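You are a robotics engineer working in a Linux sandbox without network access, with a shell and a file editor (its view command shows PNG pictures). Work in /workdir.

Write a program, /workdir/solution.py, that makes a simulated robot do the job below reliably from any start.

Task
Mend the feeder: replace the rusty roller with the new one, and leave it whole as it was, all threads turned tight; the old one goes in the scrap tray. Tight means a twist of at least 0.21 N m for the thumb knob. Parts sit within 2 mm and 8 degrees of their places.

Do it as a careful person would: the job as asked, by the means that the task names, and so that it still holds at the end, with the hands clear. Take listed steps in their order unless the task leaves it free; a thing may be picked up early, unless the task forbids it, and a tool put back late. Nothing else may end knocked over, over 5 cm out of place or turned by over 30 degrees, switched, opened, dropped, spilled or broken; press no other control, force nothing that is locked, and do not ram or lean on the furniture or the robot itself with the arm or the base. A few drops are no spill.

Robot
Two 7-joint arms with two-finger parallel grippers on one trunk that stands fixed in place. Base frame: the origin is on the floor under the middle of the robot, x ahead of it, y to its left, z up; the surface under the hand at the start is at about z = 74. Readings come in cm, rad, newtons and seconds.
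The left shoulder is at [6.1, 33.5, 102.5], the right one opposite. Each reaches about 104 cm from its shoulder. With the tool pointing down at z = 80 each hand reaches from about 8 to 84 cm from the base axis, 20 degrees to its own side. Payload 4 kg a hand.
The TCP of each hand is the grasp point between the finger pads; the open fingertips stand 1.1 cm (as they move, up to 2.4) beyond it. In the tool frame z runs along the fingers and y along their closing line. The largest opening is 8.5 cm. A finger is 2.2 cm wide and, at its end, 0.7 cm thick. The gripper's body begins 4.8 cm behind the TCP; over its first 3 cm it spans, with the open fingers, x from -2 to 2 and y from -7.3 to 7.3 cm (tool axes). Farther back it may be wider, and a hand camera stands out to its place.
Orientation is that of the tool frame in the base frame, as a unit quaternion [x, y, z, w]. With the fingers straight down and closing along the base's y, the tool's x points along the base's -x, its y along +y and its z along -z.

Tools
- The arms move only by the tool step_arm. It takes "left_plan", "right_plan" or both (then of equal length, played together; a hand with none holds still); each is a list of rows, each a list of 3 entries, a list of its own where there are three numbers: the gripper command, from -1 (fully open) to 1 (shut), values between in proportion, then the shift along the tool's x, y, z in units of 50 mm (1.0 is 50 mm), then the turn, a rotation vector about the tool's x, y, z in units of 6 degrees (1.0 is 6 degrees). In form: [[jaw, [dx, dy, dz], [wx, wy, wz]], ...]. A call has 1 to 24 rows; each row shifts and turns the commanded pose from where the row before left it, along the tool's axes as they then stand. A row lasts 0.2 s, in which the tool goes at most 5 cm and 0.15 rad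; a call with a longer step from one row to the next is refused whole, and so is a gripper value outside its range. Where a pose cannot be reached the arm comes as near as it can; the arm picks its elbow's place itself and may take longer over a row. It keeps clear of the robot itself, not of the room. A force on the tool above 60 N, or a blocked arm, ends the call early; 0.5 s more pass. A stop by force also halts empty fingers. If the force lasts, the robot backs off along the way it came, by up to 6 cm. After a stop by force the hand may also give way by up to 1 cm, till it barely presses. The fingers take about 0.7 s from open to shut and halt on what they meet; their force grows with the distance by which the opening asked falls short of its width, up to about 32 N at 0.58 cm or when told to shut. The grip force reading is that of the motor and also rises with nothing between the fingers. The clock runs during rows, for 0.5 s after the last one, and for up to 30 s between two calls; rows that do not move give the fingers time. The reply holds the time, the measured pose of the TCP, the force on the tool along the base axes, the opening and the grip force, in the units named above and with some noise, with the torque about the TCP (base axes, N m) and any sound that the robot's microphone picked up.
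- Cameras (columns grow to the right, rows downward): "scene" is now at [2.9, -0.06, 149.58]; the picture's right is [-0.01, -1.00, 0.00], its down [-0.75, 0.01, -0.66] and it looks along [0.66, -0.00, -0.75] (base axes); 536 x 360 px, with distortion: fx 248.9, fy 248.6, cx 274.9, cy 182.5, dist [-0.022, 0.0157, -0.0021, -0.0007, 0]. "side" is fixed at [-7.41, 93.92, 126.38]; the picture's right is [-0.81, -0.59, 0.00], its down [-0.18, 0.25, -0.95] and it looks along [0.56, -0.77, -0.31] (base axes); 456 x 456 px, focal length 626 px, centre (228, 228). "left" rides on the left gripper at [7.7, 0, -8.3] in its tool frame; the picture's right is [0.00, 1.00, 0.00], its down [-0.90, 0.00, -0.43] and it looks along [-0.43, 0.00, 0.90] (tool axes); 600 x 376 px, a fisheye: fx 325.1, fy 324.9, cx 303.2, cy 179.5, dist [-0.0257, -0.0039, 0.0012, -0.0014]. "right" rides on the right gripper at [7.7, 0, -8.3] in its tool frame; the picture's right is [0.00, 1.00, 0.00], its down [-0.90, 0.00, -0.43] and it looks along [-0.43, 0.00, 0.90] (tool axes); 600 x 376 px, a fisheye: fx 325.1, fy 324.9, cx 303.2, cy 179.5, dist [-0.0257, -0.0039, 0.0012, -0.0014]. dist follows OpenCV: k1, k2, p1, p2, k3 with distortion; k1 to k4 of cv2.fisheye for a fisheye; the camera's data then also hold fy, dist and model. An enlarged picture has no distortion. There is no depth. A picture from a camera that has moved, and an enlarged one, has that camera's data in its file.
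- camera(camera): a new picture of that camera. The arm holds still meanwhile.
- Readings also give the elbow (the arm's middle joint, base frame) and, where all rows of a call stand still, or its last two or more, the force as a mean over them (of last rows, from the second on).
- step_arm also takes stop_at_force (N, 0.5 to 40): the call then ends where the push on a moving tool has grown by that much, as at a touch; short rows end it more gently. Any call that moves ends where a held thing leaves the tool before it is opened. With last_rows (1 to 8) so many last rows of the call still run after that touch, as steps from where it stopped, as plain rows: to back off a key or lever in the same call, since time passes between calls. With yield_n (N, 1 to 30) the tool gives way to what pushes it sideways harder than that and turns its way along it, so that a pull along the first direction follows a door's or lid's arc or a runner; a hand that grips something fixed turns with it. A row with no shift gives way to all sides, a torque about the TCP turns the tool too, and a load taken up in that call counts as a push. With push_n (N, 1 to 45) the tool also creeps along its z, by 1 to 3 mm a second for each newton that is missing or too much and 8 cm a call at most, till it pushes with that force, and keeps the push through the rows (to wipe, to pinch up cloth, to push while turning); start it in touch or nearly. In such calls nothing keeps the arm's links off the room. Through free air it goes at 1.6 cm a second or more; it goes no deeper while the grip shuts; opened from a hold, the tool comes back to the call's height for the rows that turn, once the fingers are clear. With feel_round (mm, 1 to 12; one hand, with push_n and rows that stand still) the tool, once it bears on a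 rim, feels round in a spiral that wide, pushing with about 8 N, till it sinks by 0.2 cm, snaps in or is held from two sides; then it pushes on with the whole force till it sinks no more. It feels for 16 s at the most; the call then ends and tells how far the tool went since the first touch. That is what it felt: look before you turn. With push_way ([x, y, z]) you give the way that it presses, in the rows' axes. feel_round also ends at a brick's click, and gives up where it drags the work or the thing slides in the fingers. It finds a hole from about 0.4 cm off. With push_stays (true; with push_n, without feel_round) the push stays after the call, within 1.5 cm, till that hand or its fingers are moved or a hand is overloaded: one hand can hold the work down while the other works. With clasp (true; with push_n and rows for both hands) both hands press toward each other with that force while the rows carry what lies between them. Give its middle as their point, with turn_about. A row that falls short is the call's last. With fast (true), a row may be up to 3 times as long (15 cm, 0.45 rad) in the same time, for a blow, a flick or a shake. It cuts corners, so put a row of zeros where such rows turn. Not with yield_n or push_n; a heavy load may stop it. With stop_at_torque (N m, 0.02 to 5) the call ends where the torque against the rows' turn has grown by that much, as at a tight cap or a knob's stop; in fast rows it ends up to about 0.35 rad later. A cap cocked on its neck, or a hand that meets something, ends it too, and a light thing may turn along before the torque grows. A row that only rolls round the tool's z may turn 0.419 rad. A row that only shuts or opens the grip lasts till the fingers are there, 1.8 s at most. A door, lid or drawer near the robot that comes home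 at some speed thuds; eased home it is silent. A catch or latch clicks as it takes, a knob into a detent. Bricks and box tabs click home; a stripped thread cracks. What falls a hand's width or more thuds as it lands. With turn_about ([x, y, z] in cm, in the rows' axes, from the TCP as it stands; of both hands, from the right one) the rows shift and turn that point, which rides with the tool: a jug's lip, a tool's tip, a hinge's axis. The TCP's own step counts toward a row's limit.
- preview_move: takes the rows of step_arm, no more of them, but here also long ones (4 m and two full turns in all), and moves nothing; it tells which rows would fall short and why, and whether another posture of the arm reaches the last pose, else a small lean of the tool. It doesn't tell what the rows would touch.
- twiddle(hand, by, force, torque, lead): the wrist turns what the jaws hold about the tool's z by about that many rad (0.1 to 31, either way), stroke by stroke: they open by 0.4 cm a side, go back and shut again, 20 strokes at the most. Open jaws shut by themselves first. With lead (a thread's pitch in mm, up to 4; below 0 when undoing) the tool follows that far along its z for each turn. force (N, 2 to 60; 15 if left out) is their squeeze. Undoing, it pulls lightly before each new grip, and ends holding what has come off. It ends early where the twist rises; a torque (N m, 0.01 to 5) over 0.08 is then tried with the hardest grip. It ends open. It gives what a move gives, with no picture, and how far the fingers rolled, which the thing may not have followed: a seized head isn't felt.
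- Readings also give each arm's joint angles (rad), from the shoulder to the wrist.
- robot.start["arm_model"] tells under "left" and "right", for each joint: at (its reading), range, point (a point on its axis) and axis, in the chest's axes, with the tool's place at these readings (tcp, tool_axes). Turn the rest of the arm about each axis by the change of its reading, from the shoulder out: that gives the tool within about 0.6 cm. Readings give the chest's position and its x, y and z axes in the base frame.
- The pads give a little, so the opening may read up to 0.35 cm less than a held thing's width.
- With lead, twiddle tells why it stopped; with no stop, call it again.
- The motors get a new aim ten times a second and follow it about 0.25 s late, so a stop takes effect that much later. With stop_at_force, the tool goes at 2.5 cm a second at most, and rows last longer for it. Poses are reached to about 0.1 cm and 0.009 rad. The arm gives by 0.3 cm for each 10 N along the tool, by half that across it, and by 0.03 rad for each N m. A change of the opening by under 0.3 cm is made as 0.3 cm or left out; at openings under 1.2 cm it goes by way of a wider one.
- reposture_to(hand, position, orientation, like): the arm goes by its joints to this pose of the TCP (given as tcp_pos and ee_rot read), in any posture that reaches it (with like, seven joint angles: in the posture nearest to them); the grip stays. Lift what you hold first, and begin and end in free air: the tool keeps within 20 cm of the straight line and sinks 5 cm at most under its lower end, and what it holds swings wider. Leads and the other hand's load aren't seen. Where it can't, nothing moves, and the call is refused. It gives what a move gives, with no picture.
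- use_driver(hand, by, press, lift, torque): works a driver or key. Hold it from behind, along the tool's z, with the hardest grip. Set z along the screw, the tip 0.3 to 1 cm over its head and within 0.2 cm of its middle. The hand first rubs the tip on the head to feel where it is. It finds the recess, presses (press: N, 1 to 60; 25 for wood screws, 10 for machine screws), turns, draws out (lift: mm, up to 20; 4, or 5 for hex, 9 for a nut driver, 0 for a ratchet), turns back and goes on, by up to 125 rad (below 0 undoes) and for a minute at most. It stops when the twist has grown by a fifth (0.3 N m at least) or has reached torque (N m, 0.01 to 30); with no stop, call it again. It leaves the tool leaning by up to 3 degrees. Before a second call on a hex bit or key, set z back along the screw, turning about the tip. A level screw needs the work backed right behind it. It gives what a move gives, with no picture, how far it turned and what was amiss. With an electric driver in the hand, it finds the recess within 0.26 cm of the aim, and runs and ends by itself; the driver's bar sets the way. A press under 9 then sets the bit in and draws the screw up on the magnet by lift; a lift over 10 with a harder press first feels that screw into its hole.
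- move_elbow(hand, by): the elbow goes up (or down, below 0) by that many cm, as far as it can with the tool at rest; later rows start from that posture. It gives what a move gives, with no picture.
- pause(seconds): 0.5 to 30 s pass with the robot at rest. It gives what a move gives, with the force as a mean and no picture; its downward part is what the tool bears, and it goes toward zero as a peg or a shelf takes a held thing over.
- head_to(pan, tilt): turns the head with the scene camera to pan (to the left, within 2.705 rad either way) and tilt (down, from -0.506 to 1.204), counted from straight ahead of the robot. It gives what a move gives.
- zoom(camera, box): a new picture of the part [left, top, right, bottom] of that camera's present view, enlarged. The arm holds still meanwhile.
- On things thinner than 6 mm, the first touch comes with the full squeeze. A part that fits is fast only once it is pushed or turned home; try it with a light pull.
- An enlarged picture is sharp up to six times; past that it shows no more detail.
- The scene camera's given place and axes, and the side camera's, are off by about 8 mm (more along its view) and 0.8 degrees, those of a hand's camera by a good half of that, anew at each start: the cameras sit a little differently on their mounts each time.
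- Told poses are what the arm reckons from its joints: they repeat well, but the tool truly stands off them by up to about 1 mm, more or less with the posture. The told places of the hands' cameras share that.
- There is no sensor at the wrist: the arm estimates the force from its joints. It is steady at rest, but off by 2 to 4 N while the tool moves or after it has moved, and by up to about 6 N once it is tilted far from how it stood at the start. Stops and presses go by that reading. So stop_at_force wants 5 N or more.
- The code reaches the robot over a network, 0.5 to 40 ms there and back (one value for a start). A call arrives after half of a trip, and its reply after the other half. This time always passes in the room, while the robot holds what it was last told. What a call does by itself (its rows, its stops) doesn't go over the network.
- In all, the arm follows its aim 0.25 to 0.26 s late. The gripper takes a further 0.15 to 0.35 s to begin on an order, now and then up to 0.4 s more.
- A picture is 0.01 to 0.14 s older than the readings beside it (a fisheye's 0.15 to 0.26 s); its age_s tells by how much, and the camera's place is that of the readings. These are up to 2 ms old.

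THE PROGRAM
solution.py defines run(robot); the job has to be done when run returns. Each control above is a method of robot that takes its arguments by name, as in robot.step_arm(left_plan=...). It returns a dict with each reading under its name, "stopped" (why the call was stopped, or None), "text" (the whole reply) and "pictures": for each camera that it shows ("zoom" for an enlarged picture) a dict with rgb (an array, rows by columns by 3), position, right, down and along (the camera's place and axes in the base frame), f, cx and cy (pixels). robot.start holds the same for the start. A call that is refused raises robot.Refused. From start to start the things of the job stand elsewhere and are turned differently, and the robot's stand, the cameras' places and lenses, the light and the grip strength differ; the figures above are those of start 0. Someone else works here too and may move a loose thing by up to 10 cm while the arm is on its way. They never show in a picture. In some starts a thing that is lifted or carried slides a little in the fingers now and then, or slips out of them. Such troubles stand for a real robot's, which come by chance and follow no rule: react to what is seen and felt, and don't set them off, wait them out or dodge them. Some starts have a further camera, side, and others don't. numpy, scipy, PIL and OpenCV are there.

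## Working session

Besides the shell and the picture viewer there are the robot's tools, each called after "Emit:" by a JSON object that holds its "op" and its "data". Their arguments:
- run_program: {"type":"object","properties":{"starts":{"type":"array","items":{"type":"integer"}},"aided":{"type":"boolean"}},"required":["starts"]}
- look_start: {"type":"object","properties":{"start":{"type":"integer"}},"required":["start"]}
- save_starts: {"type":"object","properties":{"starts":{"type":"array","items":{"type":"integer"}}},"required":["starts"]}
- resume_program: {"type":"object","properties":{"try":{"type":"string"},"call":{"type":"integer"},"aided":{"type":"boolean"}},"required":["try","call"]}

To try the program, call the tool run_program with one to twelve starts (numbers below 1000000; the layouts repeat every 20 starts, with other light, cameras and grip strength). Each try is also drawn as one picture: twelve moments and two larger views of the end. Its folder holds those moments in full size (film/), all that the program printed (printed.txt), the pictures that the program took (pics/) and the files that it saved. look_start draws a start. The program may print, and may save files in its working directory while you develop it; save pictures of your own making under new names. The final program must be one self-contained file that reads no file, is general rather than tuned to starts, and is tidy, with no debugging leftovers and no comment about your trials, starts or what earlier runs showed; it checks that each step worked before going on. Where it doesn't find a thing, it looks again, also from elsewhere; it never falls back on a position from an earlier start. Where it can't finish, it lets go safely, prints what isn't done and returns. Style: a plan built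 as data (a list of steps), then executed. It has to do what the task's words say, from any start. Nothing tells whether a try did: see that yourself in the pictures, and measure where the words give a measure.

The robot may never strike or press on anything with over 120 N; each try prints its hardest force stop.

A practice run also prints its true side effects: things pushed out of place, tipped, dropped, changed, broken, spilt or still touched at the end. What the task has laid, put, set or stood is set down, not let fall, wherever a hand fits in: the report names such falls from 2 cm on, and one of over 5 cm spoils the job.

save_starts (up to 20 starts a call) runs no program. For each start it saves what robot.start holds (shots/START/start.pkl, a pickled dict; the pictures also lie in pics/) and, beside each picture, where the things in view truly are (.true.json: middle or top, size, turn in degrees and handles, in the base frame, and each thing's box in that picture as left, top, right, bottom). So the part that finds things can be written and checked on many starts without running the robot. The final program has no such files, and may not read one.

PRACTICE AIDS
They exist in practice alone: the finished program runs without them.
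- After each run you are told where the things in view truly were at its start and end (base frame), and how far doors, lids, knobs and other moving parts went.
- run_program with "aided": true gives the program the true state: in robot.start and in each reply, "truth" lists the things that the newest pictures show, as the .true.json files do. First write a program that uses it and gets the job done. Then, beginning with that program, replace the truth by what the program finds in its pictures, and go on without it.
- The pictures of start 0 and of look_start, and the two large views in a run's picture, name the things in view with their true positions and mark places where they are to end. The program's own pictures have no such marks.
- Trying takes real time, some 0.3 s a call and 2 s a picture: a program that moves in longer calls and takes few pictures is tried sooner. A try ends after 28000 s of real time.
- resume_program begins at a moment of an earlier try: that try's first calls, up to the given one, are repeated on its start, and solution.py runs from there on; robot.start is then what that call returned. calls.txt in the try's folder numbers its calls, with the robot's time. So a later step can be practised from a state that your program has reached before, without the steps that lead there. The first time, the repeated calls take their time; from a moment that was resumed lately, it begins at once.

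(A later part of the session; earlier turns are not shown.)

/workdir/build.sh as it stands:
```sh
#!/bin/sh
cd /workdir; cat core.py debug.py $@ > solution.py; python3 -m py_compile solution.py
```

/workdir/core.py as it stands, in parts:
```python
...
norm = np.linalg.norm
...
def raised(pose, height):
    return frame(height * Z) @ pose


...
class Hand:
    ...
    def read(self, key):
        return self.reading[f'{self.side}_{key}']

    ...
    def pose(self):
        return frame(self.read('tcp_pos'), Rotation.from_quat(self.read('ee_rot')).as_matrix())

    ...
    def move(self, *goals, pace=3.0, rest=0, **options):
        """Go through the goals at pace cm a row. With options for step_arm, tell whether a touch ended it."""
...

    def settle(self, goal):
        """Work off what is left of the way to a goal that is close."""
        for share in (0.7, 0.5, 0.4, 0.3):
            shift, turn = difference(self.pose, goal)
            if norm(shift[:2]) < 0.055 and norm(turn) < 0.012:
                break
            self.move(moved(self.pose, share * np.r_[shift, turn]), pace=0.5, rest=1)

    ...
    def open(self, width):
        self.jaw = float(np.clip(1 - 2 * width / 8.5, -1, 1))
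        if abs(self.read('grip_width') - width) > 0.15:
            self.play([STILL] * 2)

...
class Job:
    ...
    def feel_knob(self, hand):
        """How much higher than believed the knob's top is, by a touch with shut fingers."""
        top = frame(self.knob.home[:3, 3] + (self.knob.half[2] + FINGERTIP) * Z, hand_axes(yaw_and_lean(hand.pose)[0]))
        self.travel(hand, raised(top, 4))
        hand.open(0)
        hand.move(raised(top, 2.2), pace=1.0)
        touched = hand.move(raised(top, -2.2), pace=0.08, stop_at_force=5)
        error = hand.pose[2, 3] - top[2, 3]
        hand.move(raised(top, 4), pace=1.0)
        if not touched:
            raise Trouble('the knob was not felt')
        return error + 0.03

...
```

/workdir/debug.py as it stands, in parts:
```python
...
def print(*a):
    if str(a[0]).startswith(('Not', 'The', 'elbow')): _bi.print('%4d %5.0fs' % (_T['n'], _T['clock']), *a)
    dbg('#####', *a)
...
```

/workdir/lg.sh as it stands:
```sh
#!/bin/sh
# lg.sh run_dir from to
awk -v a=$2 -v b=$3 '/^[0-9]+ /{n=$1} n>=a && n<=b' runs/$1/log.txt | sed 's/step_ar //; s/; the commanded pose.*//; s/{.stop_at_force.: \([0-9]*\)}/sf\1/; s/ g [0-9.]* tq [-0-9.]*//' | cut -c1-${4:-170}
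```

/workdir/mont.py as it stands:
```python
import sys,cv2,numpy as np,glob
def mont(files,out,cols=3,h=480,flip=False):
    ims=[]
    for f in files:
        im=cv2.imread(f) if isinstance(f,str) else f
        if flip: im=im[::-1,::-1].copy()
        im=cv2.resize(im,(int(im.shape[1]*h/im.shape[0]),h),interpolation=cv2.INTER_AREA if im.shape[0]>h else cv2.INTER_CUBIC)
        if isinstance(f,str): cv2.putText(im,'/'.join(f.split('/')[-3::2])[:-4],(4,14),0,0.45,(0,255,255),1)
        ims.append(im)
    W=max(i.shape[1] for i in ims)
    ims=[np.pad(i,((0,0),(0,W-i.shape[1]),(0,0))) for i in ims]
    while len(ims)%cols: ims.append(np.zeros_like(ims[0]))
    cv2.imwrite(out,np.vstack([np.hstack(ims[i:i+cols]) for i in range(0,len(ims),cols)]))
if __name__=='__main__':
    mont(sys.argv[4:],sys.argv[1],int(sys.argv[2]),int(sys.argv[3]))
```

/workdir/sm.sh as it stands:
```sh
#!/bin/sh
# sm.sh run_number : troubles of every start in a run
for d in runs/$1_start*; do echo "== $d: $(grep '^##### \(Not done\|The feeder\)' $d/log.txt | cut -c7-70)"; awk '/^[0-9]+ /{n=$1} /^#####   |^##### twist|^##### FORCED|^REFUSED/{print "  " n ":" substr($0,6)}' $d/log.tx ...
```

Emit:
{"op": "resume_program", "data": {"try": "runs/033_start157", "call": 15}}

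```text
start 157: the program ran to its end; ended at 26 s after 2 calls; force stops 0; side effects: none; picture: runs/035_start157/film.png
truly, at the start (base frame, cm): new roller middle [71.5, -14.2, 74.7], turned -101.0 degrees; keeper bar middle [61.3, -1.0, 81.3], turned -90.0 degrees; thumb knob middle [61.3, -5.8, 82.5], turned -90.0 degrees; rusty roller middle [61.3, -1.0, 80.1], turned -90.0 degrees; scrap tray top [63.1, 25.0, 74.4], turned -90.0 degrees; scrap tray middle [63.1, 25.0, 75.4], turned -90.0 degrees
truly, at the end (base frame, cm): new roller middle [71.5, -14.2, 74.7], turned -101.0 degrees; keeper bar middle [61.3, -1.0, 81.3], turned -90.0 degrees; thumb knob middle [61.3, -5.8, 82.5], turned -90.0 degrees; rusty roller middle [61.3, -1.0, 80.1], turned -90.0 degrees; scrap tray top [63.1, 25.0, 74.4], turned -90.0 degrees; drilled pipe middle [58.6, 47.5, 77.4], turned -90.0 degrees; scrap tray middle [63.1, 25.0, 75.4], turned -90.0 degrees; clamp strap middle [69.0, 40.0, 74.5], turned -90.0 degrees; leaflet middle [91.4, 10.9, 87.3], turned -78.0 degrees; clamp strap middle [69.0, 45.5, 74.5], turned -90.0 degrees; vee block middle [69.1, 51.5, 75.7], turned -90.0 degrees; vee block middle [69.1, 57.5, 75.7], turned -90.0 degrees
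start 24.9 [61.25, -5.8, 87.91] F [-0.4, 2.3, 1.9] None w 0.0 | None
pause 25.9 [61.26, -5.79, 88.01] F [-0.9, 2.1, 0.8] [-0.85, 2.07, 0.82] w 0.0 | None
```

Emit:
{"op": "resume_program", "data": {"try": "runs/033_start157", "call": 16}}

```text
start 157: the program ran to its end; ended at 27 s after 2 calls; force stops 0; side effects: none; picture: runs/036_start157/film.png
truly, at the start (base frame, cm): new roller middle [71.5, -14.2, 74.7], turned -101.0 degrees; keeper bar middle [61.3, -1.0, 81.3], turned -90.0 degrees; thumb knob middle [61.3, -5.8, 82.5], turned -90.0 degrees; rusty roller middle [61.3, -1.0, 80.1], turned -90.0 degrees; scrap tray top [63.1, 25.0, 74.4], turned -90.0 degrees; scrap tray middle [63.1, 25.0, 75.4], turned -90.0 degrees
truly, at the end (base frame, cm): new roller middle [71.5, -14.2, 74.7], turned -101.0 degrees; keeper bar middle [61.3, -1.0, 81.3], turned -90.0 degrees; thumb knob middle [61.3, -5.8, 82.5], turned -90.0 degrees; rusty roller middle [61.3, -1.0, 80.1], turned -90.0 degrees; scrap tray top [63.1, 25.0, 74.4], turned -90.0 degrees; drilled pipe middle [58.6, 47.5, 77.4], turned -90.0 degrees; scrap tray middle [63.1, 25.0, 75.4], turned -90.0 degrees; clamp strap middle [69.0, 40.0, 74.5], turned -90.0 degrees; leaflet middle [91.4, 10.9, 87.3], turned -78.0 degrees; clamp strap middle [69.0, 45.5, 74.5], turned -90.0 degrees; vee block middle [69.1, 51.5, 75.7], turned -90.0 degrees; vee block middle [69.1, 57.5, 75.7], turned -90.0 degrees
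start 26.5 [61.26, -5.8, 87.72] F [-1.3, 0.1, -1.8] None w 0.0 | stopped in row 5 (right hand): the force on the tool changed by as much as was asked; the commanded pose now lies on the row's line, as far along as the tool got
pause 27.5 [61.27, -5.8, 87.75] F [-1.3, 0.1, -1.9] [-1.28, 0.06, -1.86] w 0.0 | None
```

```bash
cd /workdir && cat core.py > solution.py && cat >> solution.py <<'EOF'


def show(tag, r):
    print(tag, r.get('clock'), r['right_tcp_pos'], 'F', r['right_ft_force'], '|', (r.get('stopped') or '')[:30])
def run(robot):
    def down(cm, f, pace=0.08):
        n = min(24, int(cm / pace))
        r = robot.step_arm(right_plan=[[1, [0, 0, pace / 5], [0, 0, 0]]] * n, stop_at_force=f); show('down %s' % f, r); return r
    def up(cm):
        r = robot.step_arm(right_plan=[[1, [0, 0, -cm / 10], [0, 0, 0]]] * 2); show('up', r)
    show('start', robot.start)
    down(0.6, 10)
    while not down(2, 5)['stopped']: pass
    down(0.8, 10); down(0.8, 10); down(0.8, 5)
    for f in (5, 10, 5, 10, 9, 9):
        up(1.0); down(2, f); down(0.8, f)
    up(3)
EOF
```

```text
(no output)
```

Emit:
{"op": "resume_program", "data": {"try": "runs/033_start157", "call": 16}}

```text
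start 157: the program ran to its end; ended at 84 s after 24 calls; force stops 0; side effects: none; picture: runs/037_start157/film.png
truly, at the start (base frame, cm): new roller middle [71.5, -14.2, 74.7], turned -101.0 degrees; keeper bar middle [61.3, -1.0, 81.3], turned -90.0 degrees; thumb knob middle [61.3, -5.8, 82.5], turned -90.0 degrees; rusty roller middle [61.3, -1.0, 80.1], turned -90.0 degrees; scrap tray top [63.1, 25.0, 74.4], turned -90.0 degrees; scrap tray middle [63.1, 25.0, 75.4], turned -90.0 degrees
truly, at the end (base frame, cm): new roller middle [71.5, -14.2, 74.7], turned -101.0 degrees; keeper bar middle [61.3, -1.0, 81.3], turned -90.0 degrees; thumb knob middle [61.3, -5.8, 82.5], turned -90.0 degrees; rusty roller middle [61.3, -1.0, 80.1], turned -90.0 degrees; scrap tray top [63.1, 25.0, 74.4], turned -90.0 degrees; drilled pipe middle [58.6, 47.5, 77.4], turned -90.0 degrees; scrap tray middle [63.1, 25.0, 75.4], turned -90.0 degrees; clamp strap middle [69.0, 40.0, 74.5], turned -90.0 degrees; leaflet middle [91.4, 10.9, 87.3], turned -78.0 degrees; clamp strap middle [69.0, 45.5, 74.5], turned -90.0 degrees; vee block middle [69.1, 51.5, 75.7], turned -90.0 degrees; vee block middle [69.1, 57.5, 75.7], turned -90.0 degrees
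start 26.5 [61.26, -5.8, 87.72] F [-1.3, 0.1, -1.8] | stopped in row 5 (right hand):
down 10 28.4 [61.26, -5.83, 87.16] F [-2.4, 1.2, 0.0] | 
down 5 33.7 [61.27, -5.82, 85.79] F [-1.1, 2.0, 0.7] | stopped in row 24 (right hand)
down 10 35.9 [61.27, -5.78, 85.79] F [0.0, 1.0, -1.2] | stopped in row 9 (right hand):
down 10 38.2 [61.26, -5.79, 85.78] F [-3.1, 0.0, -0.7] | stopped in row 9 (right hand):
down 5 39.7 [61.25, -5.8, 85.78] F [-2.6, 0.4, -0.3] | stopped in row 5 (right hand):
up 40.6 [61.23, -5.81, 86.8] F [-1.7, 2.6, -1.5] | 
down 5 44.3 [61.25, -5.83, 85.77] F [-3.5, 0.7, 1.1] | stopped in row 16 (right hand)
down 5 45.9 [61.24, -5.84, 85.77] F [-2.6, 1.1, 0.6] | stopped in row 5 (right hand):
up 46.8 [61.3, -5.79, 86.83] F [-0.5, 3.4, -1.5] | 
down 10 51.3 [61.27, -5.8, 85.78] F [-1.6, 2.5, -0.8] | stopped in row 20 (right hand)
down 10 53.6 [61.26, -5.8, 85.79] F [-1.6, 2.1, -1.0] | stopped in row 9 (right hand):
up 54.5 [61.26, -5.79, 86.84] F [-0.8, 1.3, 0.2] | 
down 5 58.8 [61.24, -5.81, 85.79] F [-1.3, 0.5, -1.4] | stopped in row 19 (right hand)
down 5 60.3 [61.23, -5.81, 85.79] F [-0.9, 1.3, -1.1] | stopped in row 5 (right hand):
up 61.2 [61.24, -5.79, 86.8] F [-2.5, 1.5, -2.3] | 
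down 10 65.5 [61.26, -5.83, 85.78] F [-1.4, 0.2, 0.7] | stopped in row 19 (right hand)
down 10 68.0 [61.25, -5.82, 85.78] F [-1.8, 1.7, 1.5] | stopped in row 10 (right hand)
up 69.0 [61.23, -5.8, 86.79] F [-3.0, 2.5, -2.0] | 
down 9 73.5 [61.22, -5.78, 85.78] F [-1.5, 1.0, 0.0] | stopped in row 20 (right hand)
down 9 75.7 [61.22, -5.77, 85.78] F [-1.7, 1.2, -0.5] | stopped in row 8 (right hand):
up 76.6 [61.25, -5.75, 86.8] F [-2.5, 0.8, -1.9] | 
down 9 81.1 [61.23, -5.77, 85.78] F [-2.7, 0.9, -0.9] | stopped in row 20 (right hand)
down 9 83.3 [61.23, -5.77, 85.77] F [-2.3, 0.9, -0.4] | stopped in row 8 (right hand):
up 84.3 [61.22, -5.81, 88.83] F [-0.6, 0.3, -0.6] |
```

```bash
cd /workdir && for f in runs/0[23]*/log.txt; do grep -h '^     feeder' $f | awk '{gsub(/[\[\]]/,""); printf "%s ", $4} END{print ""}'; done | awk 'NF>=2{printf "%.2f/%.2f ", $1, $2}' | fold -w 200; echo; cat dev/pic.py; for s in 140 142 151; do echo == $s; awk '$4=="zoom"||$4=="reposture_to"{printf "%s:%s:%s ", $1,$2,substr($4,1,1)}' runs/032_start$s/calls.txt; echo; done
```

```text
81.27/81.29 81.75/81.36 81.01/81.29 81.19/81.31 80.98/81.38 81.61/81.32 81.60/81.28 81.18/81.33 81.77/81.29 81.60/81.27 82.09/81.31 81.21/81.26 80.72/81.30 81.59/81.41 81.46/81.33 81.07/81.28 81.13/81
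.32 81.36/81.30 80.96/81.28 81.61/81.29 82.12/81.29 81.45/81.42 81.67/81.29 81.73/81.27 80.98/81.29 80.37/81.29 81.47/81.32 81.33/81.31 81.34/81.28 81.17/81.26 81.41/81.27 81.61/81.30 81.51/81.30 81.6
7/81.30 81.57/81.30 81.22/81.29 81.06/81.26 81.43/81.27 81.13/81.38 81.31/81.34 80.87/81.26 80.77/81.32 80.94/81.24 81.43/81.29 81.90/81.33 81.48/81.29 81.22/81.29 81.51/81.30 81.54/81.30 81.53/81.28 
81.59/81.31 81.25/81.26 82.02/81.26 81.73/81.29 81.84/81.31 81.95/81.36 82.29/81.29 82.23/81.38 81.51/81.47 81.49/81.47 81.31/81.28 81.49/81.26 81.08/81.37 81.50/81.45 81.51/81.26 81.36/81.28 80.97/81
.27 80.83/81.32 81.63/81.28 81.40/81.31 81.49/81.28 
import glob, os, sys, functools
@functools.lru_cache(None)
def table(run):
    d='/workdir/runs/'+run
    files=sorted((f for f in glob.glob(d+'/pics/*.png') if not os.path.basename(f).startswith('000')), key=lambda f:int(os.path.basename(f).split('_')[0]))
    calls=[int(l.split()[0]) for l in open(d+'/calls.txt') if l.split()[-1] in('zoom','camera')]
    return dict(zip(calls,files))
def pic(run,n): return table(run)[n]
if __name__=='__main__':
    print(' '.join(pic(sys.argv[1],int(n)) for n in sys.argv[2:]))
== 140
1:3.2:r 2:6.8:r 3:6.8:z 4:6.8:z 6:11.3:z 8:13.6:z 10:17.9:z 12:20.0:z 21:41.7:z 23:44.1:z 25:48.4:z 27:50.5:z 29:54.9:z 30:54.9:z 32:58.2:z 34:63.2:z 38:72.4:z 51:300.9:z 53:304.1:z 59:312.3:z 62:317.2:z 67:324.9:z 69:328.3:z 75:336.8:z 77:340.5:z 81:351.6:z 86:359.8:z 88:363.5:z 89:363.5:z 95:372.8:z 97:376.4:z 99:380.6:z 101:388.1:z 104:394.2:z 112:409.5:z 115:416.8:z 118:427.8:z 122:437.7:z 127:446.2:z 129:451.2:z 135:461.9:z 138:466.8:z 144:479.1:z 146:483.2:z 148:495.1:z 150:509.1:z 154:529.0:z 159:536.7:z 161:540.1:z 166:550.4:z 169:554.7:z 174:562.3:z 176:564.8:z 183:575.8:z 185:577.5:z 220:805.4:z 
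== 142
1:6.3:r 2:9.5:r 3:9.5:z 4:9.6:z 6:13.4:z 8:15.7:z 10:19.8:z 12:21.9:z 20:40.6:z 22:42.9:z 24:47.0:z 26:49.3:z 28:54.2:z 29:54.3:z 31:57.9:z 33:62.8:z 37:71.0:z 49:297.0:z 52:301.9:z 58:310.3:z 61:314.5:z 66:322.2:z 68:325.4:z 74:334.1:z 76:337.9:z 79:342.6:z 84:350.8:z 86:354.8:z 87:354.8:z 93:363.6:z 95:368.8:z 97:371.4:z 100:379.3:z 102:384.4:z 107:392.6:z 109:397.0:z 115:408.3:z 118:413.3:z 124:425.3:z 127:431.6:z 130:448.9:z 133:461.8:z 138:469.9:z 140:473.3:z 145:483.8:z 148:488.3:z 153:495.9:z 155:498.7:z 161:508.9:z 163:510.6:z 198:738.0:z 
== 151
1:3.3:r 2:6.4:r 3:6.4:z 4:6.4:z 6:10.7:z 8:13.0:z 10:17.1:z 12:19.4:z 21:41.5:z 23:43.8:z 25:47.9:z 27:50.2:z 29:54.6:z 30:54.6:z 32:58.1:z 34:63.1:z 38:71.6:z 53:299.6:z 55:303.6:z 61:311.6:z 64:316.3:z 69:324.2:z 71:327.4:z 77:336.0:z 79:339.9:z 83:350.7:z 88:358.9:z 90:362.6:z 91:362.6:z 97:371.2:z 99:374.4:z 101:377.4:z 104:385.5:z 107:393.6:z 112:401.3:z 114:405.2:z 119:415.2:z 122:420.1:z 128:432.8:z 131:439.8:z 134:457.1:z 139:477.4:z 144:485.1:z 146:488.9:z 153:500.4:z 156:505.9:z 161:513.5:z 163:516.3:z 169:526.5:z 171:528.3:z 212:764.0:z 
```

```bash
cd /workdir && python3 mont.py v/a.png 4 300 $(python3 dev/pic.py 032_start140 75 77 146 148; python3 dev/pic.py 032_start142 74 76 127 130; python3 dev/pic.py 032_start151 77 79 131 134) && for p in "140 144 151" "142 124 134" "151 128 140"; do set -- $p; sed -n "$2,$3p" runs/032_start$1/calls.txt | tr '\n' ';'; echo; done
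```

```text
144 479.1 s zoom;145 483.1 s step_arm;146 483.2 s zoom;147 495.1 s step_arm;148 495.1 s zoom;149 509.1 s step_arm;150 509.1 s zoom;151 522.9 s step_arm;
124 425.3 s zoom;125 430.9 s step_arm;126 431.6 s step_arm;127 431.6 s zoom;128 445.8 s step_arm;129 448.9 s step_arm;130 448.9 s zoom;131 460.3 s step_arm;132 461.8 s step_arm;133 461.8 s zoom;134 465.0 s step_arm;
128 432.8 s zoom;129 438.4 s step_arm;130 439.7 s step_arm;131 439.8 s zoom;132 454.0 s step_arm;133 457.1 s step_arm;134 457.1 s zoom;135 469.7 s step_arm;136 475.2 s step_arm;137 475.9 s step_arm;138 477.4 s step_arm;139 477.4 s zoom;140 480.4 s step_arm;
```

View /workdir/v/a.png

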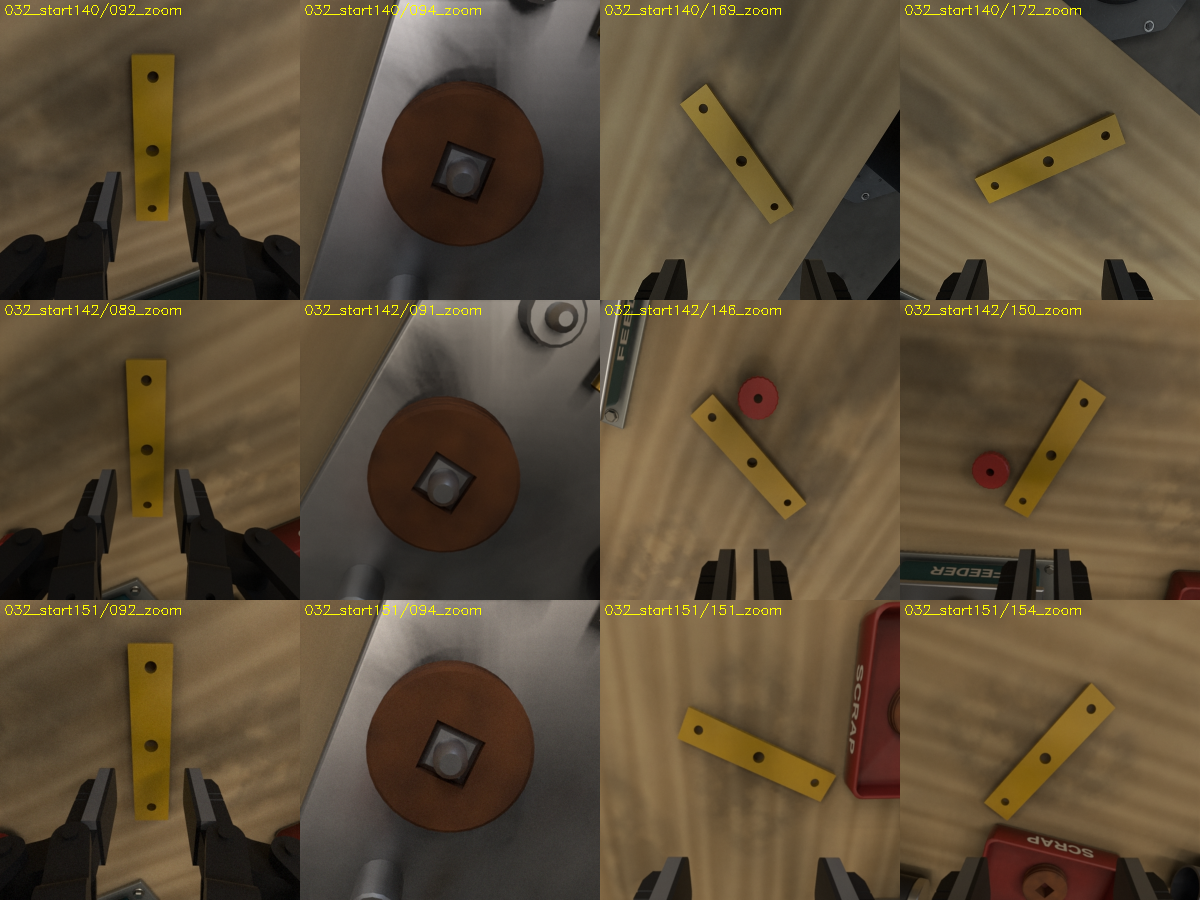

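```bash
cd /workdir && python3 mont.py v/a.png 6 200 $(python3 dev/pic.py 032_start140 138 144; python3 dev/pic.py 032_start142 118 124; python3 dev/pic.py 032_start151 122 128)
python3 - <<'EOF'
p='/workdir/core.py'
s=open(p).read()
old='''        touched = hand.move(raised(top, -2.2), pace=0.08, stop_at_force=5)
        error = hand.pose[2, 3] - top[2, 3]
'''
new='''        touched = hand.touch(raised(top, -2.2))
        error = hand.pose[2, 3] - top[2, 3]
'''
assert old in s
s=s.replace(old,new)
old='''    def settle(self, goal):
'''
new='''    def touch(self, goal):
        """Go slowly toward the goal, and tell whether the tool has come to bear on something.

        The force reading wanders, so a stop only counts if the next push gets no farther.
        """
        stops = []
        while len(stops) < 6 and self.move(goal, pace=0.08, stop_at_force=9):
            stops.append(self.pose[:3, 3])
            if len(stops) > 1 and norm(stops[-1] - stops[-2]) < 0.12:
                return True
        return False

    def settle(self, goal):
'''
assert s.count(old)==1
s=s.replace(old,new)
open(p,'w').write(s)
EOF
./build.sh
```

```text
(no output)
```

View /workdir/v/a.png

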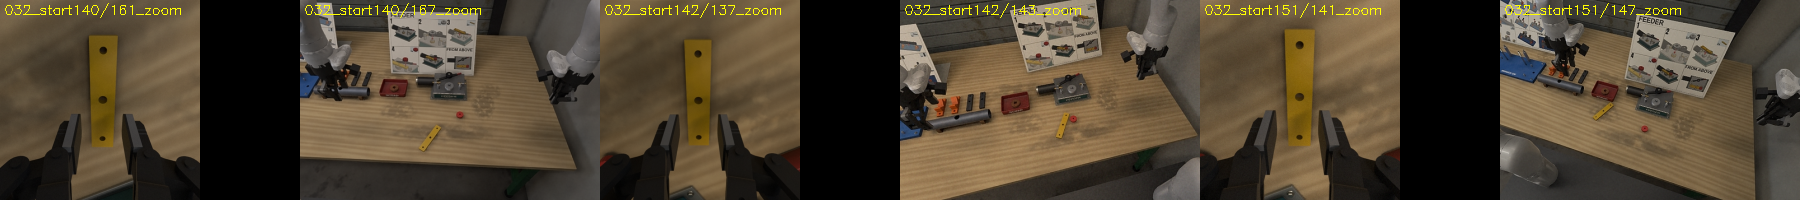

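Emit:
{"op": "run_program", "data": {"starts": [157,200,201,202,203,204,205,206,207,208,209,210]}}

```text
start 157: the program ran to its end; ended at 762 s after 211 calls; force stops 0; side effects: none; picture: runs/038_start157/film.png
truly, at the start (base frame, cm): new roller middle [71.5, -14.2, 74.7], turned -101.0 degrees; keeper bar middle [61.3, -1.0, 81.3], turned -90.0 degrees; thumb knob middle [61.3, -5.8, 82.5], turned -90.0 degrees; rusty roller middle [61.3, -1.0, 80.1], turned -90.0 degrees; scrap tray top [63.1, 25.0, 74.4], turned -90.0 degrees; scrap tray middle [63.1, 25.0, 75.4], turned -90.0 degrees
truly, at the end (base frame, cm): new roller middle [61.3, -1.0, 80.1], turned -90.0 degrees; keeper bar middle [61.3, -1.0, 81.3], turned -90.0 degrees; thumb knob middle [61.3, -5.8, 82.5], turned -86.0 degrees; rusty roller middle [63.2, 25.0, 75.1], turned -120.0 degrees; scrap tray top [63.1, 25.0, 74.4], turned -90.0 degrees; drilled pipe middle [58.6, 47.5, 77.4], turned -90.0 degrees; scrap tray middle [63.1, 25.0, 75.4], turned -90.0 degrees; clamp strap middle [69.0, 40.0, 74.5], turned -90.0 degrees; clamp strap middle [69.0, 45.5, 74.5], turned -90.0 degrees; vee block middle [69.1, 51.5, 75.7], turned -90.0 degrees; vee block middle [69.1, 57.5, 75.7], turned -90.0 degrees
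 211   762s The feeder is mended.
 211   762s elbow min -38.12 real 544 s

start 200: the program ran to its end; ended at 712 s after 188 calls; force stops 0; side effects: none; picture: runs/038_start200/film.png
truly, at the start (base frame, cm): new roller middle [77.4, -18.7, 74.7], turned 84.0 degrees; keeper bar middle [61.3, -1.0, 81.3], turned -90.0 degrees; thumb knob middle [61.3, -5.8, 82.5], turned -90.0 degrees; rusty roller middle [61.3, -1.0, 80.1], turned -90.0 degrees; scrap tray top [63.1, 25.0, 74.4], turned -90.0 degrees; scrap tray middle [63.1, 25.0, 75.4], turned -90.0 degrees; drilled pipe middle [58.6, 47.5, 77.4], turned -90.0 degrees; clamp strap middle [69.0, 40.0, 74.5], turned -90.0 degrees; clamp strap middle [69.0, 45.5, 74.5], turned -90.0 degrees; vee block middle [69.1, 51.5, 75.7], turned -90.0 degrees; leaflet middle [83.3, 7.9, 87.3], turned -90.0 degrees
truly, at the end (base frame, cm): new roller middle [61.3, -1.0, 80.1], turned -180.0 degrees; keeper bar middle [61.3, -0.9, 81.3], turned -90.0 degrees; thumb knob middle [61.3, -5.8, 82.5], turned -50.0 degrees; rusty roller middle [63.2, 25.0, 75.1], turned -120.0 degrees; scrap tray top [63.1, 25.0, 74.4], turned -90.0 degrees; drilled pipe middle [58.6, 47.5, 77.4], turned -90.0 degrees; scrap tray middle [63.1, 25.0, 75.4], turned -90.0 degrees; clamp strap middle [69.0, 40.0, 74.5], turned -90.0 degrees; clamp strap middle [69.0, 45.5, 74.5], turned -90.0 degrees; vee block middle [69.1, 51.5, 75.7], turned -90.0 degrees; vee block middle [69.1, 57.5, 75.7], turned -90.0 degrees
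 188   712s The feeder is mended.
 188   712s elbow min -37.4 real 503 s

start 201: the program ran to its end; ended at 779 s after 212 calls; force stops 0; side effects: none; picture: runs/038_start201/film.png
truly, at the start (base frame, cm): new roller middle [66.5, -28.0, 74.7], turned -153.0 degrees; keeper bar middle [56.3, -11.0, 81.3], turned -90.0 degrees; thumb knob middle [56.3, -15.8, 82.5], turned -90.0 degrees; rusty roller middle [56.3, -11.0, 80.1], turned -90.0 degrees; scrap tray top [58.1, 15.0, 74.4], turned -90.0 degrees; scrap tray middle [58.1, 15.0, 75.4], turned -90.0 degrees; drilled pipe middle [53.6, 37.5, 77.4], turned -90.0 degrees; leaflet middle [79.8, -0.4, 87.3], turned -85.0 degrees; clamp strap middle [64.0, 30.0, 74.5], turned -90.0 degrees
truly, at the end (base frame, cm): new roller middle [56.3, -10.9, 80.1], turned -180.0 degrees; keeper bar middle [56.3, -10.9, 81.3], turned -90.0 degrees; thumb knob middle [56.3, -15.8, 82.5], turned -78.0 degrees; rusty roller middle [58.0, 15.0, 75.1], turned -30.0 degrees; scrap tray top [58.1, 15.0, 74.4], turned -90.0 degrees; drilled pipe middle [53.6, 37.5, 77.4], turned -90.0 degrees; clamp strap middle [64.0, 35.5, 74.5], turned -90.0 degrees; vee block middle [64.1, 41.5, 75.7], turned -90.0 degrees; clamp strap middle [64.0, 30.0, 74.5], turned -90.0 degrees; vee block middle [64.1, 47.5, 75.7], turned -90.0 degrees; scrap tray middle [58.1, 15.0, 75.4], turned -90.0 degrees
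 212   778s The feeder is mended.
 212   778s elbow min -39.49 real 562 s

start 202: the program ran to its end; ended at 972 s after 287 calls; force stops 0; side effects: none; picture: runs/038_start202/film.png
truly, at the start (base frame, cm): new roller middle [37.8, -29.2, 74.7], turned 97.0 degrees; keeper bar middle [56.3, -11.0, 81.3], turned -90.0 degrees; thumb knob middle [56.3, -15.8, 82.5], turned -90.0 degrees; rusty roller middle [56.3, -11.0, 80.1], turned -90.0 degrees; scrap tray top [58.1, 15.0, 74.4], turned -90.0 degrees; scrap tray middle [58.1, 15.0, 75.4], turned -90.0 degrees; drilled pipe middle [53.6, 37.5, 77.4], turned -90.0 degrees; clamp strap middle [64.0, 30.0, 74.5], turned -90.0 degrees; clamp strap middle [64.0, 35.5, 74.5], turned -90.0 degrees
truly, at the end (base frame, cm): new roller middle [56.3, -11.0, 80.1], turned -180.0 degrees; keeper bar middle [56.3, -10.9, 81.3], turned -90.0 degrees; thumb knob middle [56.3, -15.8, 82.5], turned -116.0 degrees; rusty roller middle [58.1, 14.9, 75.1], turned 105.0 degrees; scrap tray top [58.1, 15.0, 74.4], turned -90.0 degrees; drilled pipe middle [53.6, 37.5, 77.4], turned -90.0 degrees; clamp strap middle [64.0, 35.5, 74.5], turned -90.0 degrees; vee block middle [64.1, 41.5, 75.7], turned -90.0 degrees; clamp strap middle [64.0, 30.0, 74.5], turned -90.0 degrees; vee block middle [64.1, 47.5, 75.7], turned -90.0 degrees; scrap tray middle [58.1, 15.0, 75.4], turned -90.0 degrees
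 287   972s The feeder is mended.
 287   972s elbow min -40.39 real 714 s

start 203: the program ran to its end; ended at 718 s after 188 calls; force stops 0; side effects: none; picture: runs/038_start203/film.png
truly, at the start (base frame, cm): new roller middle [46.7, -29.8, 74.7], turned -7.0 degrees; keeper bar middle [56.3, -16.0, 81.3], turned -90.0 degrees; thumb knob middle [56.3, -20.8, 82.5], turned -90.0 degrees; rusty roller middle [56.3, -16.0, 80.1], turned -90.0 degrees; scrap tray top [58.1, 10.0, 74.4], turned -90.0 degrees; scrap tray middle [58.1, 10.0, 75.4], turned -90.0 degrees; drilled pipe middle [53.6, 32.5, 77.4], turned -90.0 degrees; clamp strap middle [64.0, 25.0, 74.5], turned -90.0 degrees
truly, at the end (base frame, cm): new roller middle [56.3, -16.0, 80.1], turned 0.0 degrees; keeper bar middle [56.3, -15.9, 81.3], turned -90.0 degrees; thumb knob middle [56.3, -20.8, 82.5], turned -115.0 degrees; rusty roller middle [58.0, 10.0, 75.1], turned -45.0 degrees; scrap tray top [58.1, 10.0, 74.4], turned -90.0 degrees; drilled pipe middle [53.6, 32.5, 77.4], turned -90.0 degrees; vee block middle [64.1, 36.5, 75.7], turned -90.0 degrees; clamp strap middle [64.0, 30.5, 74.5], turned -90.0 degrees; vee block middle [64.1, 42.5, 75.7], turned -90.0 degrees; clamp strap middle [64.0, 25.0, 74.5], turned -90.0 degrees; scrap tray middle [58.1, 10.0, 75.4], turned -90.0 degrees
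 188   718s The feeder is mended.
 188   718s elbow min -41.42 real 490 s

start 204: the program ran to its end; ended at 745 s after 200 calls; force stops 0; side effects: none; picture: runs/038_start204/film.png
truly, at the start (base frame, cm): new roller middle [58.6, -20.7, 74.7], turned 150.0 degrees; keeper bar middle [51.3, -6.0, 81.3], turned -90.0 degrees; thumb knob middle [51.3, -10.8, 82.5], turned -90.0 degrees; rusty roller middle [51.3, -6.0, 80.1], turned -90.0 degrees; scrap tray top [53.1, 20.0, 74.4], turned -90.0 degrees; scrap tray middle [53.1, 20.0, 75.4], turned -90.0 degrees; leaflet middle [78.9, -6.6, 87.3], turned -77.0 degrees; clamp strap middle [59.0, 35.0, 74.5], turned -90.0 degrees; drilled pipe middle [48.6, 42.5, 77.4], turned -90.0 degrees
truly, at the end (base frame, cm): new roller middle [51.3, -6.0, 80.1], turned -180.0 degrees; keeper bar middle [51.3, -5.9, 81.3], turned -90.0 degrees; thumb knob middle [51.3, -10.8, 82.5], turned -66.0 degrees; rusty roller middle [53.2, 20.0, 75.1], turned 180.0 degrees; scrap tray top [53.1, 20.0, 74.4], turned -90.0 degrees; drilled pipe middle [48.6, 42.5, 77.4], turned -90.0 degrees; clamp strap middle [59.0, 35.0, 74.5], turned -90.0 degrees; clamp strap middle [59.0, 40.5, 74.5], turned -90.0 degrees; scrap tray middle [53.1, 20.0, 75.4], turned -90.0 degrees; vee block middle [59.1, 46.5, 75.7], turned -90.0 degrees; vee block middle [59.1, 52.5, 75.7], turned -90.0 degrees
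 200   745s The feeder is mended.
 200   745s elbow min -36.91 real 529 s

start 205: the program ran to its end; ended at 720 s after 193 calls; force stops 0; side effects: none; picture: runs/038_start205/film.png
truly, at the start (base frame, cm): new roller middle [57.9, -26.5, 74.7], turned 154.0 degrees; keeper bar middle [61.3, -16.0, 81.3], turned -90.0 degrees; thumb knob middle [61.3, -20.8, 82.5], turned -90.0 degrees; rusty roller middle [61.3, -16.0, 80.1], turned -90.0 degrees; scrap tray top [63.1, 10.0, 74.4], turned -90.0 degrees; scrap tray middle [63.1, 10.0, 75.4], turned -90.0 degrees; drilled pipe middle [58.6, 32.5, 77.4], turned -90.0 degrees; clamp strap middle [69.0, 25.0, 74.5], turned -90.0 degrees; clamp strap middle [69.0, 30.5, 74.5], turned -90.0 degrees
truly, at the end (base frame, cm): new roller middle [61.3, -16.0, 80.1], turned 180.0 degrees; keeper bar middle [61.3, -15.9, 81.3], turned -90.0 degrees; thumb knob middle [61.3, -20.8, 82.5], turned -91.0 degrees; rusty roller middle [63.1, 10.0, 75.1], turned -15.0 degrees; scrap tray top [63.1, 10.0, 74.4], turned -90.0 degrees; drilled pipe middle [58.6, 32.5, 77.4], turned -90.0 degrees; vee block middle [69.1, 36.5, 75.7], turned -90.0 degrees; clamp strap middle [69.0, 30.5, 74.5], turned -90.0 degrees; vee block middle [69.1, 42.5, 75.7], turned -90.0 degrees; clamp strap middle [69.0, 25.0, 74.5], turned -90.0 degrees; scrap tray middle [63.1, 10.0, 75.4], turned -90.0 degrees
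 193   720s The feeder is mended.
 193   720s elbow min -39.2 real 505 s

start 206: the program ran to its end; ended at 756 s after 207 calls; force stops 0; side effects: none; picture: runs/038_start206/film.png
truly, at the start (base frame, cm): new roller middle [73.6, -14.6, 74.7], turned -88.0 degrees; keeper bar middle [66.3, -1.0, 81.3], turned -90.0 degrees; thumb knob middle [66.3, -5.8, 82.5], turned -90.0 degrees; rusty roller middle [66.3, -1.0, 80.1], turned -90.0 degrees; scrap tray top [68.1, 25.0, 74.4], turned -90.0 degrees; scrap tray middle [68.1, 25.0, 75.4], turned -90.0 degrees; drilled pipe middle [63.6, 47.5, 77.4], turned -90.0 degrees; clamp strap middle [74.0, 40.0, 74.5], turned -90.0 degrees; clamp strap middle [74.0, 45.5, 74.5], turned -90.0 degrees
truly, at the end (base frame, cm): new roller middle [66.3, -1.0, 80.1], turned -91.0 degrees; keeper bar middle [66.3, -0.9, 81.3], turned -90.0 degrees; thumb knob middle [66.3, -5.8, 82.5], turned -33.0 degrees; rusty roller middle [68.4, 25.0, 75.1], turned -75.0 degrees; scrap tray top [68.1, 25.0, 74.4], turned -90.0 degrees; drilled pipe middle [63.6, 47.5, 77.4], turned -90.0 degrees; scrap tray middle [68.1, 25.0, 75.4], turned -90.0 degrees; clamp strap middle [74.0, 40.0, 74.5], turned -90.0 degrees; clamp strap middle [74.0, 45.5, 74.5], turned -90.0 degrees; vee block middle [74.1, 51.5, 75.7], turned -90.0 degrees; vee block middle [74.1, 57.5, 75.7], turned -90.0 degrees
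 207   756s The feeder is mended.
 207   756s elbow min -38.71 real 508 s

start 207: the program ran to its end; ended at 706 s after 184 calls; force stops 0; side effects: none; picture: runs/038_start207/film.png
truly, at the start (base frame, cm): new roller middle [56.4, -27.4, 74.7], turned -23.0 degrees; keeper bar middle [61.3, -11.0, 81.3], turned -90.0 degrees; thumb knob middle [61.3, -15.8, 82.5], turned -90.0 degrees; rusty roller middle [61.3, -11.0, 80.1], turned -90.0 degrees; scrap tray top [63.1, 15.0, 74.4], turned -90.0 degrees; scrap tray middle [63.1, 15.0, 75.4], turned -90.0 degrees; drilled pipe middle [58.6, 37.5, 77.4], turned -90.0 degrees
truly, at the end (base frame, cm): new roller middle [61.3, -11.0, 80.1], turned 0.0 degrees; keeper bar middle [61.3, -10.9, 81.3], turned -90.0 degrees; thumb knob middle [61.3, -15.8, 82.5], turned -59.0 degrees; rusty roller middle [63.2, 15.1, 75.1], turned 180.0 degrees; scrap tray top [63.1, 15.0, 74.4], turned -90.0 degrees; drilled pipe middle [58.6, 37.5, 77.4], turned -90.0 degrees; clamp strap middle [69.0, 35.5, 74.5], turned -90.0 degrees; vee block middle [69.1, 41.5, 75.7], turned -90.0 degrees; clamp strap middle [69.0, 30.0, 74.5], turned -90.0 degrees; vee block middle [69.1, 47.5, 75.7], turned -90.0 degrees; scrap tray middle [63.1, 15.0, 75.4], turned -90.0 degrees
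 184   706s The feeder is mended.
 184   706s elbow min -38.3 real 480 s

start 208: the program ran to its end; ended at 709 s after 187 calls; force stops 0; side effects: none; picture: runs/038_start208/film.png
truly, at the start (base frame, cm): new roller middle [74.3, -32.6, 74.7], turned -162.0 degrees; keeper bar middle [66.3, -11.0, 81.3], turned -90.0 degrees; thumb knob middle [66.3, -15.8, 82.5], turned -90.0 degrees; rusty roller middle [66.3, -11.0, 80.1], turned -90.0 degrees; scrap tray top [68.1, 15.0, 74.4], turned -90.0 degrees; scrap tray middle [68.1, 15.0, 75.4], turned -90.0 degrees; drilled pipe middle [63.6, 37.5, 77.4], turned -90.0 degrees
truly, at the end (base frame, cm): new roller middle [66.3, -11.0, 80.1], turned 179.0 degrees; keeper bar middle [66.3, -11.0, 81.3], turned -90.0 degrees; thumb knob middle [66.3, -15.8, 82.5], turned -76.0 degrees; rusty roller middle [68.1, 15.0, 75.1], turned -165.0 degrees; scrap tray top [68.1, 15.0, 74.4], turned -90.0 degrees; drilled pipe middle [63.6, 37.5, 77.4], turned -90.0 degrees; clamp strap middle [74.0, 35.5, 74.5], turned -90.0 degrees; vee block middle [74.1, 41.5, 75.7], turned -90.0 degrees; clamp strap middle [74.0, 30.0, 74.5], turned -90.0 degrees; scrap tray middle [68.1, 15.0, 75.4], turned -90.0 degrees; vee block middle [74.1, 47.5, 75.7], turned -90.0 degrees
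 187   709s The feeder is mended.
 187   709s elbow min -39.1 real 498 s

start 209: the program ran to its end; ended at 711 s after 190 calls; force stops 0; side effects: none; picture: runs/038_start209/film.png
truly, at the start (base frame, cm): new roller middle [34.2, -17.9, 74.7], turned -55.0 degrees; keeper bar middle [51.3, -11.0, 81.3], turned -90.0 degrees; thumb knob middle [51.3, -15.8, 82.5], turned -90.0 degrees; rusty roller middle [51.3, -11.0, 80.1], turned -90.0 degrees; scrap tray top [53.1, 15.0, 74.4], turned -90.0 degrees; scrap tray middle [53.1, 15.0, 75.4], turned -90.0 degrees; drilled pipe middle [48.6, 37.5, 77.4], turned -90.0 degrees; clamp strap middle [59.0, 30.0, 74.5], turned -90.0 degrees
truly, at the end (base frame, cm): new roller middle [51.3, -11.0, 80.1], turned 0.0 degrees; keeper bar middle [51.3, -10.9, 81.3], turned -90.0 degrees; thumb knob middle [51.3, -15.8, 82.5], turned -125.0 degrees; rusty roller middle [53.0, 15.0, 75.1], turned -30.0 degrees; scrap tray top [53.1, 15.0, 74.4], turned -90.0 degrees; drilled pipe middle [48.6, 37.5, 77.4], turned -90.0 degrees; clamp strap middle [59.0, 35.5, 74.5], turned -90.0 degrees; vee block middle [59.1, 41.5, 75.7], turned -90.0 degrees; clamp strap middle [59.0, 30.0, 74.5], turned -90.0 degrees; vee block middle [59.1, 47.5, 75.7], turned -90.0 degrees; scrap tray middle [53.1, 15.0, 75.4], turned -90.0 degrees
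 190   711s The feeder is mended.
 190   711s elbow min -41.8 real 507 s

start 210: the program ran to its end; ended at 754 s after 204 calls; force stops 0; side effects: none; picture: runs/038_start210/film.png
truly, at the start (base frame, cm): new roller middle [67.0, -14.7, 74.7], turned -165.0 degrees; keeper bar middle [56.3, -1.0, 81.3], turned -90.0 degrees; thumb knob middle [56.3, -5.8, 82.5], turned -90.0 degrees; rusty roller middle [56.3, -1.0, 80.1], turned -90.0 degrees; scrap tray top [46.5, 0.5, 74.4], turned -109.0 degrees; scrap tray middle [46.5, 0.5, 75.4], turned -109.0 degrees
truly, at the end (base frame, cm): new roller middle [56.3, -1.0, 80.1], turned 179.0 degrees; keeper bar middle [56.3, -1.0, 81.3], turned -90.0 degrees; thumb knob middle [56.3, -5.8, 82.5], turned -72.0 degrees; rusty roller middle [46.8, 0.5, 75.1], turned -60.0 degrees; scrap tray top [46.5, 0.5, 74.4], turned -109.0 degrees; drilled pipe middle [53.6, 47.5, 77.4], turned -90.0 degrees; clamp strap middle [64.0, 40.0, 74.5], turned -90.0 degrees; clamp strap middle [64.0, 45.5, 74.5], turned -90.0 degrees; vee block middle [64.1, 51.5, 75.7], turned -90.0 degrees; vee block middle [64.1, 57.5, 75.7], turned -90.0 degrees; scrap tray middle [46.5, 0.5, 75.4], turned -109.0 degrees
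 204   754s The feeder is mended.
 204   754s elbow min -38.3 real 556 s
```

```bash
cd /workdir && ./sm.sh 038 100 | tr '\n' ' ' | sed 's/== /\n/g; s/  */ /g'; echo; for d in runs/038_*; do grep -h '^     feeder' $d/log.txt | awk '{gsub(/[\[\]]/,""); printf "%s ", $4} END{printf "| "}'; done; echo; ./lg.sh 038_start157 14 20; for d in runs/038_*; do grep 'twiddle' $d/log.txt | sed 's/.*by.: \(-*25\).* el -*[0-9]* /\1 /' | cut -c1-110; done | sed 's/[0-9.]\+/N/g' | sort | uniq -c
```

```text
runs/038_start157: The feeder is mended. 108: the new roller has slipped out of the fingers 121: the new roller is not where it was 208: twist 0.38 208: the knob took a twist of about 0.38 N m 
runs/038_start200: The feeder is mended. 185: twist 0.40 185: the knob took a twist of about 0.40 N m 
runs/038_start201: The feeder is mended. 71: the bar has slipped out of the fingers 209: twist 0.40 209: the knob took a twist of about 0.40 N m 
runs/038_start202: The feeder is mended. 71: the bar has slipped out of the fingers 90: the bar has slipped out of the fingers 128: the rusty roller has slipped out of the fingers 197: the bar has slipped out of the fingers 223: the knob is not where it was 284: twist 0.39 284: the knob took a twist of about 0.39 N m 
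runs/038_start203: The feeder is mended. 185: twist 0.49 185: the knob took a twist of about 0.49 N m 
runs/038_start204: The feeder is mended. 123: the bar is not where it was 197: twist 0.47 197: the knob took a twist of about 0.47 N m 
runs/038_start205: The feeder is mended. 190: twist 0.30 190: the knob took a twist of about 0.30 N m 
runs/038_start206: The feeder is mended. 105: the fingers have missed the new roller 204: twist 0.48 204: the knob took a twist of about 0.48 N m 
runs/038_start207: The feeder is mended. 181: twist 0.55 181: the knob took a twist of about 0.55 N m 
runs/038_start208: The feeder is mended. 184: twist 0.44 184: the knob took a twist of about 0.44 N m 
runs/038_start209: The feeder is mended. 187: twist 0.41 187: the knob took a twist of about 0.41 N m 
runs/038_start210: The feeder is mended. 67: the bar has slipped out of the fingers 201: twist 0.50 201: the knob took a twist of about 0.50 N m 
81.36 81.4 | 81.42 81.28 | 81.67 81.31 | 81.56 81.24 | 80.75 81.28 | 81.66 81.23 | 81.94 81.3 | 81.28 81.25 | 81.37 81.23 | 81.53 81.33 | 81.49 81.3 | 81.24 81.28 | 
14 24s r 2  [61.25 -5.86 89.85] yaw -95.1 [-0.2  0. ] F [-1.1, 1.9, -1.0] w 0.0 j7 1.0 el -20  
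15 25s r 2  [61.3  -5.75 88.02] yaw -95.6 [-0.1 -0.1] F [-1.6, 2.1, -1.4] w 0.0 j7 1.0 el -19  
16 30s r 24 sf9 [61.22 -5.81 86.01] yaw -95.6 [-0.1  0.1] F [-3.0, 0.7, -0.2] w 0.0 j7 1.0 el -19  
17 33s r 24 sf9 [61.23 -5.84 85.79] yaw -95.6 [-0.1  0.1] F [-2.5, 1.0, 0.8] w 0.0 j7 1.0 el -19 stopped in row 12 (right hand): the force on the tool changed by as much 
18 36s r 24 sf9 [61.23 -5.84 85.79] yaw -95.6 [-0.1  0.1] F [-2.7, -0.1, 1.4] w 0.0 j7 1.0 el -19 stopped in row 9 (right hand): the force on the tool changed by as much 
19 37s r 4  [61.28 -5.76 89.81] yaw -95.6 [-0.1 -0.1] F [-0.3, 2.2, -2.0] w 0.0 j7 1.0 el -20  
     feeder [61.27 -1.   81.4 ] yaw -90.1 tilt 0.0 mount [ 0.711 -0.121 -0.066 -0.005  0.007  0.002]
20 41s r 17  [ 44.02 -35.59  97.04] yaw -89.9 [ 0.  -0.2] F [-3.2, 2.1, -2.3] w 0.0 j7 1.6 el -35  
     24 -N  ['fingers rolled: -N', 'strokes: N']
     12 -N it has come off its thread and is still held ['fingers rolled: -N', 'strokes: N']
     24 N  ['fingers rolled: N', 'strokes: N']
     12 N the twist at the wrist rose to the torque asked for ['fingers rolled: N', 'strokes: N']
```

```bash
cd /workdir && cp core.py solution.py && cp core.py dev/core_v8.py && python3 -m py_compile solution.py && diff dev/core_v7.py solution.py; awk 'length>120' solution.py | wc -l; grep -n "open(['\"]\|pickle\|truth\|imwrite" solution.py; md5sum solution.py
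```

```text
731a732,743
>     def touch(self, goal):
>         """Go slowly toward the goal, and tell whether the tool has come to bear on something.
> 
>         The force reading wanders, so a stop only counts if the next push gets no farther.
>         """
>         stops = []
>         while len(stops) < 6 and self.move(goal, pace=0.08, stop_at_force=9):
>             stops.append(self.pose[:3, 3])
>             if len(stops) > 1 and norm(stops[-1] - stops[-2]) < 0.12:
>                 return True
>         return False
> 
1236c1248
<         touched = hand.move(raised(top, -2.2), pace=0.08, stop_at_force=5)
---
>         touched = hand.touch(raised(top, -2.2))
0
c8f2897aaeb258eac61bd8297e587a53  solution.py
```

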